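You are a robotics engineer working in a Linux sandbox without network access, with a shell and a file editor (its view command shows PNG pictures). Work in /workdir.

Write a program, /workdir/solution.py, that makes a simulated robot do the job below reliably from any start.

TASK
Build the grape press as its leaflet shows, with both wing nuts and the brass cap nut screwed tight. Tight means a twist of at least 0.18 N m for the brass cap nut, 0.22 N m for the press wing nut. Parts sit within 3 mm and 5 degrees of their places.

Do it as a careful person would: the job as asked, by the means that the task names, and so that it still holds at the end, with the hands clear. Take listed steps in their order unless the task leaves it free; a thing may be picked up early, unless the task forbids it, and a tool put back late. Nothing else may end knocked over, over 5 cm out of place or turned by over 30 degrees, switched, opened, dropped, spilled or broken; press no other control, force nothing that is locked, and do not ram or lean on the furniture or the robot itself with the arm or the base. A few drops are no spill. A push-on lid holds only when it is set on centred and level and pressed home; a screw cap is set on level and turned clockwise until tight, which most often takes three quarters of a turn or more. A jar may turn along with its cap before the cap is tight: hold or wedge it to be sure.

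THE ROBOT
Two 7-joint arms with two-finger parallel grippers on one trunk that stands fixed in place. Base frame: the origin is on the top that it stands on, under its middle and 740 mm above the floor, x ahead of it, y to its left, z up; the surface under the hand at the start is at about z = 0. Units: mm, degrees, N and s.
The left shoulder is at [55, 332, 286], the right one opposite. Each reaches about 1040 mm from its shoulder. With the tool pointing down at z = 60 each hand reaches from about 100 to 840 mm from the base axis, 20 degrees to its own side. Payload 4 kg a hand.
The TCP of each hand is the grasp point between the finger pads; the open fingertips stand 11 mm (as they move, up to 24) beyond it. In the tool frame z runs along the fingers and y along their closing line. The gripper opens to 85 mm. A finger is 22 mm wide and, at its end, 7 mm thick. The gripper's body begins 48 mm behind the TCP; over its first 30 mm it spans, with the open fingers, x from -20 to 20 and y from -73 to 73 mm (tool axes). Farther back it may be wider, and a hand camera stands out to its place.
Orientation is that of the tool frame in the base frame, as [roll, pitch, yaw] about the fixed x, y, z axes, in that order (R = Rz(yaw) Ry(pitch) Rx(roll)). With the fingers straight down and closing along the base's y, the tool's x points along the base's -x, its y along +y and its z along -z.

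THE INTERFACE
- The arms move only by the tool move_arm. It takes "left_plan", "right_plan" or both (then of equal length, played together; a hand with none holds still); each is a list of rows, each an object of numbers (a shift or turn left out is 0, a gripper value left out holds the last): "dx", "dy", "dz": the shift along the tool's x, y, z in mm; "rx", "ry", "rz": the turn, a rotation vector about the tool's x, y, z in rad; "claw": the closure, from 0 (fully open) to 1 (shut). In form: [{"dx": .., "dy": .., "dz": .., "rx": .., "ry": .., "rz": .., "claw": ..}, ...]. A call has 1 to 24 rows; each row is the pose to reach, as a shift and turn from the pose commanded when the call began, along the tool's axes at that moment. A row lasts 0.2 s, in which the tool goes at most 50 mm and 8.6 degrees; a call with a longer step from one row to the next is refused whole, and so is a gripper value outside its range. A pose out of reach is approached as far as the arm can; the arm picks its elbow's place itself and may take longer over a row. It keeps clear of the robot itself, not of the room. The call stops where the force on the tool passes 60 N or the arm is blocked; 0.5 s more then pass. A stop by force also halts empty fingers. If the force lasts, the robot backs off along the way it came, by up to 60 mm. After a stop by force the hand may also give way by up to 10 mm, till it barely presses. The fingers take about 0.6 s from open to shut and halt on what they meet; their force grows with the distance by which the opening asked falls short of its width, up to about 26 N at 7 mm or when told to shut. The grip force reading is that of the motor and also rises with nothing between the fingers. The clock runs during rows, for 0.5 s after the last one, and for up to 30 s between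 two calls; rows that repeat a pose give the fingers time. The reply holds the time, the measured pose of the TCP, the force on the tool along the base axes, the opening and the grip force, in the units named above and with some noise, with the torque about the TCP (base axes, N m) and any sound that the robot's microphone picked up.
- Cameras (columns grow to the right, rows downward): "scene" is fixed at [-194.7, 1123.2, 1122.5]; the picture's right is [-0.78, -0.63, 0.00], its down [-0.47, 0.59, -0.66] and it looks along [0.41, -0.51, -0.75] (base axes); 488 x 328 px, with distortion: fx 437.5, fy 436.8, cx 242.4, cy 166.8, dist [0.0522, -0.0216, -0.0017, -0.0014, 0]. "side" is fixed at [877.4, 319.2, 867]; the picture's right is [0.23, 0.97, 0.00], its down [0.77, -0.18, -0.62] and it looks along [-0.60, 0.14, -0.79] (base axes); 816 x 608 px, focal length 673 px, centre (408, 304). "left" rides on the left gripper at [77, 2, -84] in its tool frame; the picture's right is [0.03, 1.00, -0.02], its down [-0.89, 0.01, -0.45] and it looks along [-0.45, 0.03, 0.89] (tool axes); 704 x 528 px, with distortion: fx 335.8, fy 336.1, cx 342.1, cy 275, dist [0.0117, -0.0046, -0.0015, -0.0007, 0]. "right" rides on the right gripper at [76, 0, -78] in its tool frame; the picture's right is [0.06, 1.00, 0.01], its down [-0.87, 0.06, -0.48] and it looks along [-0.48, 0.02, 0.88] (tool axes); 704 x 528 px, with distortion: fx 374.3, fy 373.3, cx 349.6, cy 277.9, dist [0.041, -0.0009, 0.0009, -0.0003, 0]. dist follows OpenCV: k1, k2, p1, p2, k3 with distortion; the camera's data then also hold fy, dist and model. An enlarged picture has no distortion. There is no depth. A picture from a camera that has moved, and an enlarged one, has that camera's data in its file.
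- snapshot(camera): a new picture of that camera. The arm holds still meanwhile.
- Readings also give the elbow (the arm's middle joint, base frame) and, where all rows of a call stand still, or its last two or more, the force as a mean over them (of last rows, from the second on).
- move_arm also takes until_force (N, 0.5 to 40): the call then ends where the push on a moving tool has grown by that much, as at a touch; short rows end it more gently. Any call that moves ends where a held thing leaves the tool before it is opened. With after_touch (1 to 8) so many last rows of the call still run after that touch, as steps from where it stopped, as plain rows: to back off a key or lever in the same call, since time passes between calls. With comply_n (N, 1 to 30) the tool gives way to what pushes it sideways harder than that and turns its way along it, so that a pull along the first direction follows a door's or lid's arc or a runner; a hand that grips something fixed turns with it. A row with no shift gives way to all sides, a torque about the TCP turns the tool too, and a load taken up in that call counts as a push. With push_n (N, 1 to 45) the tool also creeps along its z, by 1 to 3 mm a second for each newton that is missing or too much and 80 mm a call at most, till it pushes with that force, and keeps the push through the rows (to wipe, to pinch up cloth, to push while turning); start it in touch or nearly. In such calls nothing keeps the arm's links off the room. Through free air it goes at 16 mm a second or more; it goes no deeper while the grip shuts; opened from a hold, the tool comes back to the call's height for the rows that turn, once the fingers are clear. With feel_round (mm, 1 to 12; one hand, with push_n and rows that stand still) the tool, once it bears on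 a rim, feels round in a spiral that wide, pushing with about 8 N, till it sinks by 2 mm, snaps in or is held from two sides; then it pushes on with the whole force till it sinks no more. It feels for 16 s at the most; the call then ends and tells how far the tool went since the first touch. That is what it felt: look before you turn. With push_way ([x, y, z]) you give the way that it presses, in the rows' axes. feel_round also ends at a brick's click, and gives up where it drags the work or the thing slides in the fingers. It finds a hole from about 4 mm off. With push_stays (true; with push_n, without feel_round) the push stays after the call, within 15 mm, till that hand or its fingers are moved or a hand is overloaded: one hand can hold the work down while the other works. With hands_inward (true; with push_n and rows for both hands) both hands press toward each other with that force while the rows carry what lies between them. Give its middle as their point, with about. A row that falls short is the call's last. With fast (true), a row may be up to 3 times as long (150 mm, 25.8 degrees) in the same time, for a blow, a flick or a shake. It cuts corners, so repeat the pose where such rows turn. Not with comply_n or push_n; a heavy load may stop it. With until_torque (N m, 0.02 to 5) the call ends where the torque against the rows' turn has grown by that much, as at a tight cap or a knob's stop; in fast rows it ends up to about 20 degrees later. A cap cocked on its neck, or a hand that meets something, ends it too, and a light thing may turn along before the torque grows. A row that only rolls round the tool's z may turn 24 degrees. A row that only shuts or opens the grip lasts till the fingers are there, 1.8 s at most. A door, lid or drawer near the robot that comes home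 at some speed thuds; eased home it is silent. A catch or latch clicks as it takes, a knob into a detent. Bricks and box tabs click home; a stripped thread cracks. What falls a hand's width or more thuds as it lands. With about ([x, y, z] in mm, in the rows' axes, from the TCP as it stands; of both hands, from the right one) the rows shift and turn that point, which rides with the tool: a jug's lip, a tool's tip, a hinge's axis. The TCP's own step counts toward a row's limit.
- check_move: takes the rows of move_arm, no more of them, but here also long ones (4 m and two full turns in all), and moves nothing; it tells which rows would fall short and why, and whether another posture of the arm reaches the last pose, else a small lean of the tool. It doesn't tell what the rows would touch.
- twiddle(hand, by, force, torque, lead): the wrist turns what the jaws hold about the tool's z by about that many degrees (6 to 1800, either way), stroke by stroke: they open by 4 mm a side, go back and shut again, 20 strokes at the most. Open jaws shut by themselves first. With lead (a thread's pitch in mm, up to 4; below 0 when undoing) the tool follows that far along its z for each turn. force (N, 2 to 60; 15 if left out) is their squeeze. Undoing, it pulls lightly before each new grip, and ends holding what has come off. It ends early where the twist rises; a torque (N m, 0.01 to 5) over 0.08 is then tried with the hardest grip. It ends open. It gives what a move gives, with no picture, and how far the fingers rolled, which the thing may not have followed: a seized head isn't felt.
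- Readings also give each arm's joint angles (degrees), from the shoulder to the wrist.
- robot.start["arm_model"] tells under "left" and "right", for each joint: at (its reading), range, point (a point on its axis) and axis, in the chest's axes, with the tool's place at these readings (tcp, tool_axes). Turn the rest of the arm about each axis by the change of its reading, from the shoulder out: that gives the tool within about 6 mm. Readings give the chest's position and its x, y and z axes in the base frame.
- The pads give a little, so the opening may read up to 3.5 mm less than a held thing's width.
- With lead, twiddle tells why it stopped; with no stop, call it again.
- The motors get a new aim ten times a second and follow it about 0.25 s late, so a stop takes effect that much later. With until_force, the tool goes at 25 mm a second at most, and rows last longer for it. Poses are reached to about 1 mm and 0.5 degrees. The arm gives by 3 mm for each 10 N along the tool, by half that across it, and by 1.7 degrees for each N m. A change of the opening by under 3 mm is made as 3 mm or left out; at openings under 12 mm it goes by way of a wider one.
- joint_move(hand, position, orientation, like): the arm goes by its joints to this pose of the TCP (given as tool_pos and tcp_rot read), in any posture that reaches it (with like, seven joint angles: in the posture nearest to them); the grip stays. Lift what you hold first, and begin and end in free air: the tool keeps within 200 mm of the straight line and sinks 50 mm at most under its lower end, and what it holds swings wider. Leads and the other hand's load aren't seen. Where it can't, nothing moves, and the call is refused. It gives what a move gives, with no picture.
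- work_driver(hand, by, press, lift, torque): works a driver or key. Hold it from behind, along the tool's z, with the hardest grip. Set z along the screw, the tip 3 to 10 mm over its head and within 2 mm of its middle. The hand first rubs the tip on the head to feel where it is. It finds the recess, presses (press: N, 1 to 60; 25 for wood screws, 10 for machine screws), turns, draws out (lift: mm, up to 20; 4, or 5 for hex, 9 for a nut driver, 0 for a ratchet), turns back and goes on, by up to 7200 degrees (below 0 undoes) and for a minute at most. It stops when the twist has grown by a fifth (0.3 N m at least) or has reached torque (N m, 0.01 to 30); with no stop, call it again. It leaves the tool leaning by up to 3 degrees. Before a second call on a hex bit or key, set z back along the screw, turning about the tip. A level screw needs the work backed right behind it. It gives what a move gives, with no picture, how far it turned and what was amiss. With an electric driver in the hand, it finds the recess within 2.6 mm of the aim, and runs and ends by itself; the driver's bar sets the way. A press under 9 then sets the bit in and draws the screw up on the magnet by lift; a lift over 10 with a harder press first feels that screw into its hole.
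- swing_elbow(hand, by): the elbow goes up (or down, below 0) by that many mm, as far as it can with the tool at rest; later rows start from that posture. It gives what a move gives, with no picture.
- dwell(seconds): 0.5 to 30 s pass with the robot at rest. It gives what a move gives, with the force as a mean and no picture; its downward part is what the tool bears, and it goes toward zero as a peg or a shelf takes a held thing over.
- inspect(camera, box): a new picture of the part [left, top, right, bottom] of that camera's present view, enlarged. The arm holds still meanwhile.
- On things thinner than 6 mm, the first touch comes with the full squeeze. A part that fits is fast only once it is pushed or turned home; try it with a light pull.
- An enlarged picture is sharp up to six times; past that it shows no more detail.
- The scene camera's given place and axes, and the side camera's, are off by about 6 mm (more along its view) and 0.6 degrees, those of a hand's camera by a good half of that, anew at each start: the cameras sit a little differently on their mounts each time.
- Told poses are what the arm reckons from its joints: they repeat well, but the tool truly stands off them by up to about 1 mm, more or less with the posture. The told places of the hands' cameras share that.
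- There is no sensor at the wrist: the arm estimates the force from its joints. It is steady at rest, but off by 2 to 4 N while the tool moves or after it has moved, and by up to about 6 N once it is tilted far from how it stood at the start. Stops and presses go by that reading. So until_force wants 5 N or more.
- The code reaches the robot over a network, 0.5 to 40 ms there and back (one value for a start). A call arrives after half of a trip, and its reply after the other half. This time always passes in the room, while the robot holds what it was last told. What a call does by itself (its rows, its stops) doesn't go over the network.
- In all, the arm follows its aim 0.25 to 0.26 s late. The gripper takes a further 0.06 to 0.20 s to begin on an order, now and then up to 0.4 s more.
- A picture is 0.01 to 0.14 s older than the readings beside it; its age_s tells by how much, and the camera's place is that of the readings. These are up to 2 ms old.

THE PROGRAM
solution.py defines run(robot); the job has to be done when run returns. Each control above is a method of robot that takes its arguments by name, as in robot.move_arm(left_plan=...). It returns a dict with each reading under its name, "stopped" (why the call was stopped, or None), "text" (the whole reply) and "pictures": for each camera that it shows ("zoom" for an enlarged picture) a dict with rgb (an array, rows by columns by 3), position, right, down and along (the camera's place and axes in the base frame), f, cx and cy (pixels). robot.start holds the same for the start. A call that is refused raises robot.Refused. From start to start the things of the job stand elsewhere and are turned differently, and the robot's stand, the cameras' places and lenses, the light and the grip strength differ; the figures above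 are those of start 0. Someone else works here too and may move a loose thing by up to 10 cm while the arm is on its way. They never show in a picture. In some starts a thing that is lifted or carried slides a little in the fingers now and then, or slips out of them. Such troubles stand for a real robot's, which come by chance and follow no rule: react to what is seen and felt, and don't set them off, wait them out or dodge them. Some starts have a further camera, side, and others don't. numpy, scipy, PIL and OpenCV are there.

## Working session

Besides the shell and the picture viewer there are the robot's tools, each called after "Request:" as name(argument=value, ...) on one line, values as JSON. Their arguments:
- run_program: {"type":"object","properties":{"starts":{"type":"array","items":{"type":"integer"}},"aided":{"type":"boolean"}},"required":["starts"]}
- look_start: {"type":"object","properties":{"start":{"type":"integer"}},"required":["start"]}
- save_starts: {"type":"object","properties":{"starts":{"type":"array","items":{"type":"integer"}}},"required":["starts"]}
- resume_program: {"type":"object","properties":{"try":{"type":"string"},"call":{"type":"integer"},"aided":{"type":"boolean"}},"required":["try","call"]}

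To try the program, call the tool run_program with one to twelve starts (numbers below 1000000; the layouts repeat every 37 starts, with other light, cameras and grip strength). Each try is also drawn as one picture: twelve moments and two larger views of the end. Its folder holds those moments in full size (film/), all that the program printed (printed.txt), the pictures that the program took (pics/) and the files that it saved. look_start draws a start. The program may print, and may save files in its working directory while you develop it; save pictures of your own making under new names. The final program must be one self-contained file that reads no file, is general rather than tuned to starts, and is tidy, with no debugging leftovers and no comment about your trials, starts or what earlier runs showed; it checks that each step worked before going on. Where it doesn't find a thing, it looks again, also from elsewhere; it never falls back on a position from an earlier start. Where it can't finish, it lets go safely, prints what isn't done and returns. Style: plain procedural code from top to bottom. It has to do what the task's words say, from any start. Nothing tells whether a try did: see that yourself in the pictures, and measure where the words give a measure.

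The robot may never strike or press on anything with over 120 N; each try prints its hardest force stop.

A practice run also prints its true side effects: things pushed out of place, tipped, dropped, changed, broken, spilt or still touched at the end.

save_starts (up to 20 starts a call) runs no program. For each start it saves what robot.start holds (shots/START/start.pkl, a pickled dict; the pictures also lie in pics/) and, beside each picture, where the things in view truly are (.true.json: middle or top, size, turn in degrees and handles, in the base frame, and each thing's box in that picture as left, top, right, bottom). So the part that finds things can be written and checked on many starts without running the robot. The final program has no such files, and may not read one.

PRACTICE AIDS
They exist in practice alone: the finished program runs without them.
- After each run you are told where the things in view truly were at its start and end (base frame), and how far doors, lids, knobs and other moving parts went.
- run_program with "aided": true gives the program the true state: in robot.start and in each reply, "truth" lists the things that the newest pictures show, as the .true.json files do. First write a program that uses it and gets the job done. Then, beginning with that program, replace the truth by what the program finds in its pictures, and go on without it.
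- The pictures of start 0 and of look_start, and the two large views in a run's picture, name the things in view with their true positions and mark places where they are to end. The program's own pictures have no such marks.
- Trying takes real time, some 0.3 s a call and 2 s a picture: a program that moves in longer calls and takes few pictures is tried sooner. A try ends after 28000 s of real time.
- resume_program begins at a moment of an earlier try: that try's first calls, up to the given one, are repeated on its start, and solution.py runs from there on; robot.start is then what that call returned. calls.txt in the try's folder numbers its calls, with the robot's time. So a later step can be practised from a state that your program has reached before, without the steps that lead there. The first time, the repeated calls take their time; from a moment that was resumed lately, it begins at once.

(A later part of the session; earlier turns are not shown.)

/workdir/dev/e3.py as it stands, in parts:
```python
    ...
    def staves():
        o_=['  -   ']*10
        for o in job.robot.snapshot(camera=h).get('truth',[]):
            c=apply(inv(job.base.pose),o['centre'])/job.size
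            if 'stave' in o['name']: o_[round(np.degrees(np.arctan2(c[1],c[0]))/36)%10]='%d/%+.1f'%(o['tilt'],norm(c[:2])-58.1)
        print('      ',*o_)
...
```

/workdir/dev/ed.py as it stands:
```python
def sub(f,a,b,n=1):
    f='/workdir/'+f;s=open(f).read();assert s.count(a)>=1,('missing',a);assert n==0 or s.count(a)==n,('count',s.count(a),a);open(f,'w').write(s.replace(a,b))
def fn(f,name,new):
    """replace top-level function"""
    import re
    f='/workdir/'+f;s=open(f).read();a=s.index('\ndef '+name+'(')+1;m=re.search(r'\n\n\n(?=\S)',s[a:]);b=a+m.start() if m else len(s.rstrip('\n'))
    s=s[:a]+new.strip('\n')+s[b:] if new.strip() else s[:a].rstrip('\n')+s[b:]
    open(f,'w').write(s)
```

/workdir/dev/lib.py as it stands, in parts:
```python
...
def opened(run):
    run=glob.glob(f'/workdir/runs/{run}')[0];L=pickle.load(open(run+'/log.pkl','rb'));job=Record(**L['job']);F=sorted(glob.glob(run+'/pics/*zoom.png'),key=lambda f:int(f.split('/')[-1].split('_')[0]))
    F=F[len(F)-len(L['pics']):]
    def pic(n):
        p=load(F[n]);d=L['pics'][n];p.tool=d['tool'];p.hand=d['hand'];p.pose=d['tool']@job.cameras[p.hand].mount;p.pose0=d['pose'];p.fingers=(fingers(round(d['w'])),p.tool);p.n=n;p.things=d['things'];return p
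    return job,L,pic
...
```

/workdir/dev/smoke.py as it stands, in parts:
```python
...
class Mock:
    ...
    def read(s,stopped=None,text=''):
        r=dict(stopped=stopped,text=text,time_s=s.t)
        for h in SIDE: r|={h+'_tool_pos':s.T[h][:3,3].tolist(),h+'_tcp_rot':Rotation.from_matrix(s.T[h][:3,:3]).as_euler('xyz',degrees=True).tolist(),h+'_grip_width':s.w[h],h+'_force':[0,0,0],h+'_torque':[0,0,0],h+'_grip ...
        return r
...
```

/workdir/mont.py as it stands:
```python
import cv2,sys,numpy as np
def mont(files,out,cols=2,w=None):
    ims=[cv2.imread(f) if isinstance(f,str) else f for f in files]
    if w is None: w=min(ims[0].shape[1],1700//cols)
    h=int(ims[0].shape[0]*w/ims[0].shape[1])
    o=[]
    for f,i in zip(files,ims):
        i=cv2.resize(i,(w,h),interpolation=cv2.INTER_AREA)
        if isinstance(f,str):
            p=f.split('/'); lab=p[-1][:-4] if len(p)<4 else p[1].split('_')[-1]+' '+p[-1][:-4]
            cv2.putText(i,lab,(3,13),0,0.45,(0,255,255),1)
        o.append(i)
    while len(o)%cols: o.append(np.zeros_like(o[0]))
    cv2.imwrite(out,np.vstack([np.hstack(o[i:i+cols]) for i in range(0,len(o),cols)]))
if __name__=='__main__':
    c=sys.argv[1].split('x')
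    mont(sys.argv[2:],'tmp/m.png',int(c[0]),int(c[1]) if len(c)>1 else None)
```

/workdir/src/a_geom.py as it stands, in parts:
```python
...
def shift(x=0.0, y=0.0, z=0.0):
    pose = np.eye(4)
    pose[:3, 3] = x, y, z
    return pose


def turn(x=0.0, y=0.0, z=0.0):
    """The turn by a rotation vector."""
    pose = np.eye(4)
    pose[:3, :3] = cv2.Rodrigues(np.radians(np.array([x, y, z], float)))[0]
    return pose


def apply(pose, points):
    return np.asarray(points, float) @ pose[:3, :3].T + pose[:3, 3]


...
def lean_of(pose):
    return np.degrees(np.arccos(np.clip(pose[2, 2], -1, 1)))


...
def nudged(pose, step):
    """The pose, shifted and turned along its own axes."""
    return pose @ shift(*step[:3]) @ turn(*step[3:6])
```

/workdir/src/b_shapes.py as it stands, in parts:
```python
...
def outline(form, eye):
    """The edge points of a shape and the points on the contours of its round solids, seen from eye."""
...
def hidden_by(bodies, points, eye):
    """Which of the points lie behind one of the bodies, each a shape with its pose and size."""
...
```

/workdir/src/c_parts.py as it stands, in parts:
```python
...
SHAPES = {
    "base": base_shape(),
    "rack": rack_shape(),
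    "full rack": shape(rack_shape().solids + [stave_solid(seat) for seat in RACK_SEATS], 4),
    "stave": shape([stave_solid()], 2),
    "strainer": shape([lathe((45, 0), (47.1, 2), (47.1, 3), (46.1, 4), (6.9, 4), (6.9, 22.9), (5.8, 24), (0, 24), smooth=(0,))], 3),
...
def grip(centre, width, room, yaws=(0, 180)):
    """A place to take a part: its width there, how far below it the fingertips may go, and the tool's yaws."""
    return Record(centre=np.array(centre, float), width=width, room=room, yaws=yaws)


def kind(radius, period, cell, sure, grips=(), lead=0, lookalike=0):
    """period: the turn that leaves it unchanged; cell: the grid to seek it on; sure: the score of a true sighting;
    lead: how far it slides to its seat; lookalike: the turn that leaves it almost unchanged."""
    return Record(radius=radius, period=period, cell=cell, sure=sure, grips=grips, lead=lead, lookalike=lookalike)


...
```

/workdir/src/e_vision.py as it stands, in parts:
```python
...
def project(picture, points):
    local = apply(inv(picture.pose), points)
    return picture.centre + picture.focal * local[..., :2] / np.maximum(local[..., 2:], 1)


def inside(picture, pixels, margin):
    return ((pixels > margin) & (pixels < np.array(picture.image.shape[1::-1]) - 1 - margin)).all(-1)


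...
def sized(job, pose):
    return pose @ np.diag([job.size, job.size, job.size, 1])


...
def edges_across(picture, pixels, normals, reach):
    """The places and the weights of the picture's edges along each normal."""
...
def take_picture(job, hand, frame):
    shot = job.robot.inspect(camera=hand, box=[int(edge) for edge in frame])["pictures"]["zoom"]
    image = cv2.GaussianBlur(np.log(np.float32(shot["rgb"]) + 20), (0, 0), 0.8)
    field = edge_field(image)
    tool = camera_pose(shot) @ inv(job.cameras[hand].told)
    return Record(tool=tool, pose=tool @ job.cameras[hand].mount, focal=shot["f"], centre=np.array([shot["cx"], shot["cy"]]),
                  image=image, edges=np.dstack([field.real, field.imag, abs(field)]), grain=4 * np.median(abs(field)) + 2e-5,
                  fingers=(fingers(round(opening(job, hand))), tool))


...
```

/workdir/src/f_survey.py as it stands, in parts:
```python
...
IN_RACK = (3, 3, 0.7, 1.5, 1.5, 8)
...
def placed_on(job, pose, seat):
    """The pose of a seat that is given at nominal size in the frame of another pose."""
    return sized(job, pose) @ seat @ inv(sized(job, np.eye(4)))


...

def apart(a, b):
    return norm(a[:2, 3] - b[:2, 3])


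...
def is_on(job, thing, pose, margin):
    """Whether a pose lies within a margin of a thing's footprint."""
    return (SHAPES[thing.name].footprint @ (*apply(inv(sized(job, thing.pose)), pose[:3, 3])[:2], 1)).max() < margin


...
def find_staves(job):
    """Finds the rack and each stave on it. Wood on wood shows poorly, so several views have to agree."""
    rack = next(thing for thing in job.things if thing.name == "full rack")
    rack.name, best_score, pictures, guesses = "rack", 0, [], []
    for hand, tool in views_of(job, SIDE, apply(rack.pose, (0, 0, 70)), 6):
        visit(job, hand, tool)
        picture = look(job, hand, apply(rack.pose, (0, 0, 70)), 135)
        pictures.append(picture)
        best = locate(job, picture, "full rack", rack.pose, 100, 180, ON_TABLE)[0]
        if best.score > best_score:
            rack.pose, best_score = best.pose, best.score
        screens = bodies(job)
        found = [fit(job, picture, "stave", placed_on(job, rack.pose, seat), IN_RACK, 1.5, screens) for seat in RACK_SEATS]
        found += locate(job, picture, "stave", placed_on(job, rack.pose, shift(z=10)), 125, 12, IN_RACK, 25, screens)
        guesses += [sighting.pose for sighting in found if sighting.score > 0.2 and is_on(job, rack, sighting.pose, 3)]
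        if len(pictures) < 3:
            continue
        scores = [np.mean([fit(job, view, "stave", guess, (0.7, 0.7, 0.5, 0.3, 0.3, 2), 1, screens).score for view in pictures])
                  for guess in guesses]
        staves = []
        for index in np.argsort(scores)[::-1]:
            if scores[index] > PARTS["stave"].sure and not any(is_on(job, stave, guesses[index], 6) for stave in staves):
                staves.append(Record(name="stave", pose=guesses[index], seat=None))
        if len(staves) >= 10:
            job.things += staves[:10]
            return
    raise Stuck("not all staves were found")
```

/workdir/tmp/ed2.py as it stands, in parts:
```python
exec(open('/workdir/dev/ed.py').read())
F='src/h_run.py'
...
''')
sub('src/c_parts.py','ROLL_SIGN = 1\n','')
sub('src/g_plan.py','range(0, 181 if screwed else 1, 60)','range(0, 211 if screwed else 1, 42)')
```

```bash
cd /workdir && cp -r src tmp/src_040 && cat > tmp/ed1.py <<'EOF'
exec(open('dev/ed.py').read())
import re
E='src/e_vision.py'
fn(E,'fit','''
def edges_in_view(job, picture, name, pose, screens):
    """The points and the directions of a part's edges that a picture can show, and their share of all that face it."""
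    form, placing, eye = SHAPES[name], sized(job, pose), picture.pose[:3, 3]
    points, ways = outline(form, apply(inv(placing), eye))
    places = apply(placing, points)
    facing = ~hidden_by([(form, placing)], places, eye)
    seen = facing & inside(picture, project(picture, places), 4)
    seen[seen] = ~hidden_by([picture.fingers, *screens], places[seen], eye)
    return Record(picture=picture, points=points[seen], ways=ways[seen], share=seen.sum() / facing.sum())


def edge_matches(job, view, pose, reach):
    """For each edge point: its normal, its length and how it moves with the pose, and the picture's edges near it."""
    pixels = project(view.picture, apply(sized(job, pose), view.points))
    tangents = (project(view.picture, apply(sized(job, pose), view.points + view.ways / 10)) - pixels) * 10
    lengths = norm(tangents, axis=1) + 1e-12
    normals = tangents[:, ::-1] * (-1, 1) / lengths[:, None]
    slopes = [((project(view.picture, apply(sized(job, nudged(pose, step)), view.points)) - pixels) * normals).sum(1) * 100
              for step in np.eye(6) / 100]
    return normals, lengths, np.transpose(slopes), *edges_across(view.picture, pixels, normals, reach)


def fit(job, pictures, name, guess, spread, slack, screens=()):
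    """Fits a part's edges to the pictures': its pose, how well its edges match and what share of them is in view.

    spread: how far the pose may be from the guess along and about its axes; slack: how far the edges may be;
    screens: the bodies that may hide it."""
    stiffness = np.diag(1 / np.square(np.maximum(spread, 1e-3)))
    pixels_per_mm = pictures[0].focal / norm((pictures[0].pose - guess)[:3, 3])
    finest = max(1.0, 0.25 * pixels_per_mm)
    pose, moved = guess, np.zeros(6)
    for stage, blur in enumerate([*np.geomspace(max(slack * pixels_per_mm, finest), finest, 6), finest]):
        if stage in (0, 4):
            views = [edges_in_view(job, picture, name, pose, screens) for picture in pictures]
            views = [view for view in views if len(view.points) >= 12]
            if not views:
                return Record(pose=guess, score=0.0, share=0.0)
        matches = [edge_matches(job, view, pose, int(3 * blur) + 1) for view in views]
        normals, lengths, slopes, offsets, weights = map(np.concatenate, zip(*matches))
        worth, step = np.minimum(lengths / pixels_per_mm, 1), np.zeros(6)
        for _ in range(5):
            pull = weights * np.exp(-0.5 * ((offsets - (slopes @ step)[:, None]) / blur) ** 2)
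            trust = 0.3 * worth / (pull.sum(1) + 0.3) / blur ** 2
            step = np.linalg.solve(slopes.T @ (slopes * (trust * pull.sum(1))[:, None]) + stiffness,
                                   slopes.T @ (trust * (pull * offsets).sum(1)) - stiffness @ moved)
        pose, moved = nudged(pose, step), moved + step
    bearings = np.array([(np.cos(a), np.sin(a)) for a in np.arange(8) * np.pi / 8])
    owners = np.repeat(np.eye(len(views)), [len(view.points) for view in views], axis=1)
    votes = owners[:, None] * worth * (0.05 + (bearings @ normals.T) ** 4)
    return Record(pose=pose, score=(votes @ pull.max(1) / votes.sum(2)).min(1).mean(),
                  share=sum(view.share for view in views) / len(pictures))
''')
sub(E,"return Record(tool=tool, pose=tool @ job.cameras[hand].mount, focal=shot[\"f\"], centre=np.array([shot[\"cx\"], shot[\"cy\"]]),\n                  image=image, edges=np.dstack([field.real, field.imag, abs(field)]), grain=4 * np.median(abs(field)) + 2e-5,\n                  fingers=","return Record(tool=tool, pose=tool @ job.cameras[hand].mount, focal=shot[\"f\"], centre=np.array([shot[\"cx\"], shot[\"cy\"]]),\n                  image=image, edges=np.dstack([field.real, field.imag, abs(field)]), grain=4 * np.median(abs(field)) + 2e-5,\n                  frame=frame, fingers=")
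for f in (E,'src/f_survey.py'):
    s=open(f).read();s=re.sub(r'(?<![_a-z])fit\(job, (picture|view),',r'fit(job, [\1],',s);open(f,'w').write(s)

C='src/c_parts.py'
s=open(C).read();a=s.index('def kind(')
s=s[:a]+'''def kind(radius, period, cell, sure, grips=(), lead=0, lookalike=0, hover=85):
    """period: the turn that leaves it unchanged; cell: the grid to seek it on; sure: the score of a true sighting;
    lead: how far it slides to its seat; lookalike: the turn that leaves it almost unchanged; hover: how high
    over its seat it is looked at."""
    return Record(radius=radius, period=period, cell=cell, sure=sure, grips=grips, lead=lead, lookalike=lookalike, hover=hover)


ANY_YAW = range(0, 360, 20)
PARTS = {
    "base": kind(115, 180, 3, 0.25, lookalike=36),
    "full rack": kind(120, 180, 2.5, 0.25),
    "crossbar": kind(118, 180, 3, 0.3, [grip((0, 0, 56), 36, 14)], lead=35),
    "hoop": kind(70, 180, 2, 0.45, [grip((0, side * 60.5, 26), 5, 9.5) for side in (-1, 1)], lead=13, lookalike=12),
    "strainer": kind(47, 0, 2, 0.45, [grip((0, 0, 15), 14, 9, ANY_YAW)], lead=20),
    "handle": kind(61, 180, 2, 0.3, [grip((0, 0, 9), 17.4, 6.5)], lead=23),
    "wing nut": kind(24, 180, 1.2, 0.25, [grip((0, 0, 7), 22, 4.5), grip((0, 0, 15), 48, 12, (90, 270))], lead=11),
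    "washer": kind(12.5, 0, 1.2, 0.4, [grip((0, 0, 6), 25, 4.2, ANY_YAW)], lead=19),
    "cap nut": kind(13, 0, 1.2, 0.4, [grip((0, 0, 8), 26, 5.5, ANY_YAW)], lead=9),
    "stave": kind(14, 180, 1.2, 0.33, [grip((0, 0, 86), 10, 14), grip((0, 0, 86), 28, 14, (90, 270))], lead=21, hover=145),
}
'''
open(C,'w').write(s)

F='src/f_survey.py'
sub(F,'''def apart(a, b):''','''def named(job, name):
    return [thing for thing in job.things if thing.name == name]


def leanings(pose):
    """A stave's pose, and those that it takes when it tips against either wall of its pocket."""
    return [pose @ shift(z=12) @ turn(x=angle) @ shift(z=-12) for angle in (0, -5, 5)]


def apart(a, b):''')
sub(F,'''next(thing for thing in job.things if thing.name == "full rack")''','''named(job, "full rack")[0]''')
sub(F,'''found = [fit(job, [picture], "stave", placed_on(job, rack.pose, seat), IN_RACK, 1.5, screens) for seat in RACK_SEATS]''',
'''found = [fit(job, [picture], "stave", guess, IN_RACK, 1.5, screens)
                 for seat in RACK_SEATS for guess in leanings(placed_on(job, rack.pose, seat))]''')
s=open(F).read();a=s.index('        scores = [np.mean([fit');b=s.index('        if len(staves) >= 10')
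s=s[:a]+'''        agreed, staves = [fit(job, pictures, "stave", guess, IN_RACK, 1, screens) for guess in guesses], []
        for sighting in sorted(agreed, key=lambda sighting: -sighting.score):
            if sighting.score > 0.22 and not any(is_on(job, stave, sighting.pose, 6) for stave in staves):
                staves.append(Record(name="stave", pose=sighting.pose, seat=None))
'''+s[b:]
open(F,'w').write(s)
EOF
python3 tmp/ed1.py && cat > tmp/t.py <<'EOF'
exec(open('dev/lib.py').read())
import sys
for run in sorted(glob.glob('/workdir/runs/02[56]_*'))[int(sys.argv[1])::2]:
    job,L,pic=opened(run.split('/')[-1])
    J=pickle.loads(L['snaps'][0][1]);old=[t for t in J['things'] if t.name=='stave']
    job.things=[t for t in J['things'] if t.name!='stave'];job.base=J['base']
    ns=sorted({f[0] for f in L['fits'] if f[1]=='stave' and tuple(f[7])==(0.7, 0.7, 0.5, 0.3, 0.3, 2)})
    P=[pic(n) for n in ns];it=iter(P)
    views_of=lambda *a:[(0,0)]*len(P);visit=lambda *a:0;look=lambda *a:next(it)
    named(job,'rack')[0].name='full rack'
    log=[];_f=fit
    def fit(job,p,*a,**k):
        r=_f(job,p,*a,**k)
        if len(p)==len(P): log.append(r)
        return r
    t=time.time()
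    try: find_staves(job)
    except Stuck: print('stuck')
    fit=_f
    S=[]
    for r in sorted(log,key=lambda r:-r.score):
        if not any(is_on(job,Record(name='stave',pose=s.pose),r.pose,6) for s in S): S.append(r)
    print(run[-8:],len(P),'%.0fs'%(time.time()-t),np.array([s.score for s in S[:13]]),'maxd %.1f'%max(min(apart(s.pose,o.pose) for s in S[:10]) for o in old),'lean',np.sort([lean_of(s.pose) for s in S[:10]])[-3:].round(1))
EOF
(python3 tmp/t.py 0 > tmp/o0 2>&1 & python3 tmp/t.py 1 > tmp/o1 2>&1; wait); cat tmp/o0 tmp/o1
```

```text
5_start1 3 5s [0.52 0.51 0.48 0.46 0.46 0.46 0.45 0.43 0.43 0.41 0.14 0.12 0.11] maxd 0.9 lean [0.5 0.5 0.6]
5_start3 3 5s [0.45 0.41 0.4  0.38 0.38 0.37 0.37 0.36 0.35 0.34 0.18 0.17 0.14] maxd 1.4 lean [0.8 1.  1. ]
6_start0 3 5s [0.57 0.51 0.5  0.48 0.46 0.46 0.45 0.44 0.4  0.38 0.19 0.13 0.08] maxd 2.5 lean [0.4 1.2 1.2]
_start11 3 6s [0.45 0.43 0.43 0.43 0.42 0.42 0.39 0.38 0.38 0.36 0.22 0.2  0.19] maxd 2.4 lean [0.8 0.8 1. ]
_start13 3 5s [0.5  0.49 0.49 0.49 0.48 0.48 0.46 0.46 0.46 0.44 0.16 0.14 0.11] maxd 1.4 lean [0.6 0.7 0.9]
6_start2 3 5s [0.51 0.5  0.5  0.5  0.49 0.48 0.47 0.45 0.44 0.43 0.16 0.15 0.13] maxd 0.9 lean [0.3 0.7 0.7]
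6_start5 3 5s [0.39 0.38 0.36 0.35 0.33 0.33 0.32 0.32 0.28 0.25 0.17 0.12 0.12] maxd 5.9 lean [1.  1.  1.8]
6_start7 3 5s [0.4  0.37 0.36 0.35 0.34 0.34 0.33 0.32 0.32 0.31 0.15 0.13 0.1 ] maxd 2.1 lean [0.9 0.9 1.1]
_start18 3 5s [0.48 0.48 0.48 0.48 0.46 0.46 0.39 0.38 0.38 0.37 0.18 0.16 0.16] maxd 2.1 lean [1.  1.  1.6]
5_start9 3 5s [0.43 0.37 0.36 0.36 0.35 0.33 0.33 0.32 0.32 0.3  0.16] maxd 2.0 lean [0.7 0.9 0.9]
_start10 3 5s [0.39 0.36 0.36 0.35 0.35 0.33 0.33 0.32 0.31 0.3  0.17 0.16 0.13] maxd 3.0 lean [0.9 1.1 2.5]
_start12 3 5s [0.5  0.48 0.47 0.46 0.45 0.43 0.42 0.4  0.39 0.39 0.17 0.16 0.13] maxd 1.1 lean [0.4 0.4 0.6]
_start14 3 5s [0.52 0.51 0.51 0.5  0.48 0.48 0.46 0.45 0.45 0.44 0.19 0.15 0.15] maxd 0.7 lean [0.3 0.6 0.7]
6_start4 3 5s [0.43 0.42 0.41 0.4  0.39 0.38 0.38 0.38 0.37 0.35 0.09 0.08] maxd 1.4 lean [0.4 0.5 0.6]
6_start6 3 5s [0.48 0.46 0.46 0.44 0.43 0.41 0.4  0.38 0.38 0.37 0.12 0.1  0.1 ] maxd 1.1 lean [0.4 0.4 0.7]
6_start8 3 6s [0.42 0.41 0.41 0.4  0.4  0.38 0.36 0.34 0.31 0.29 0.15 0.14 0.13] maxd 2.5 lean [0.7 1.  1. ]
```

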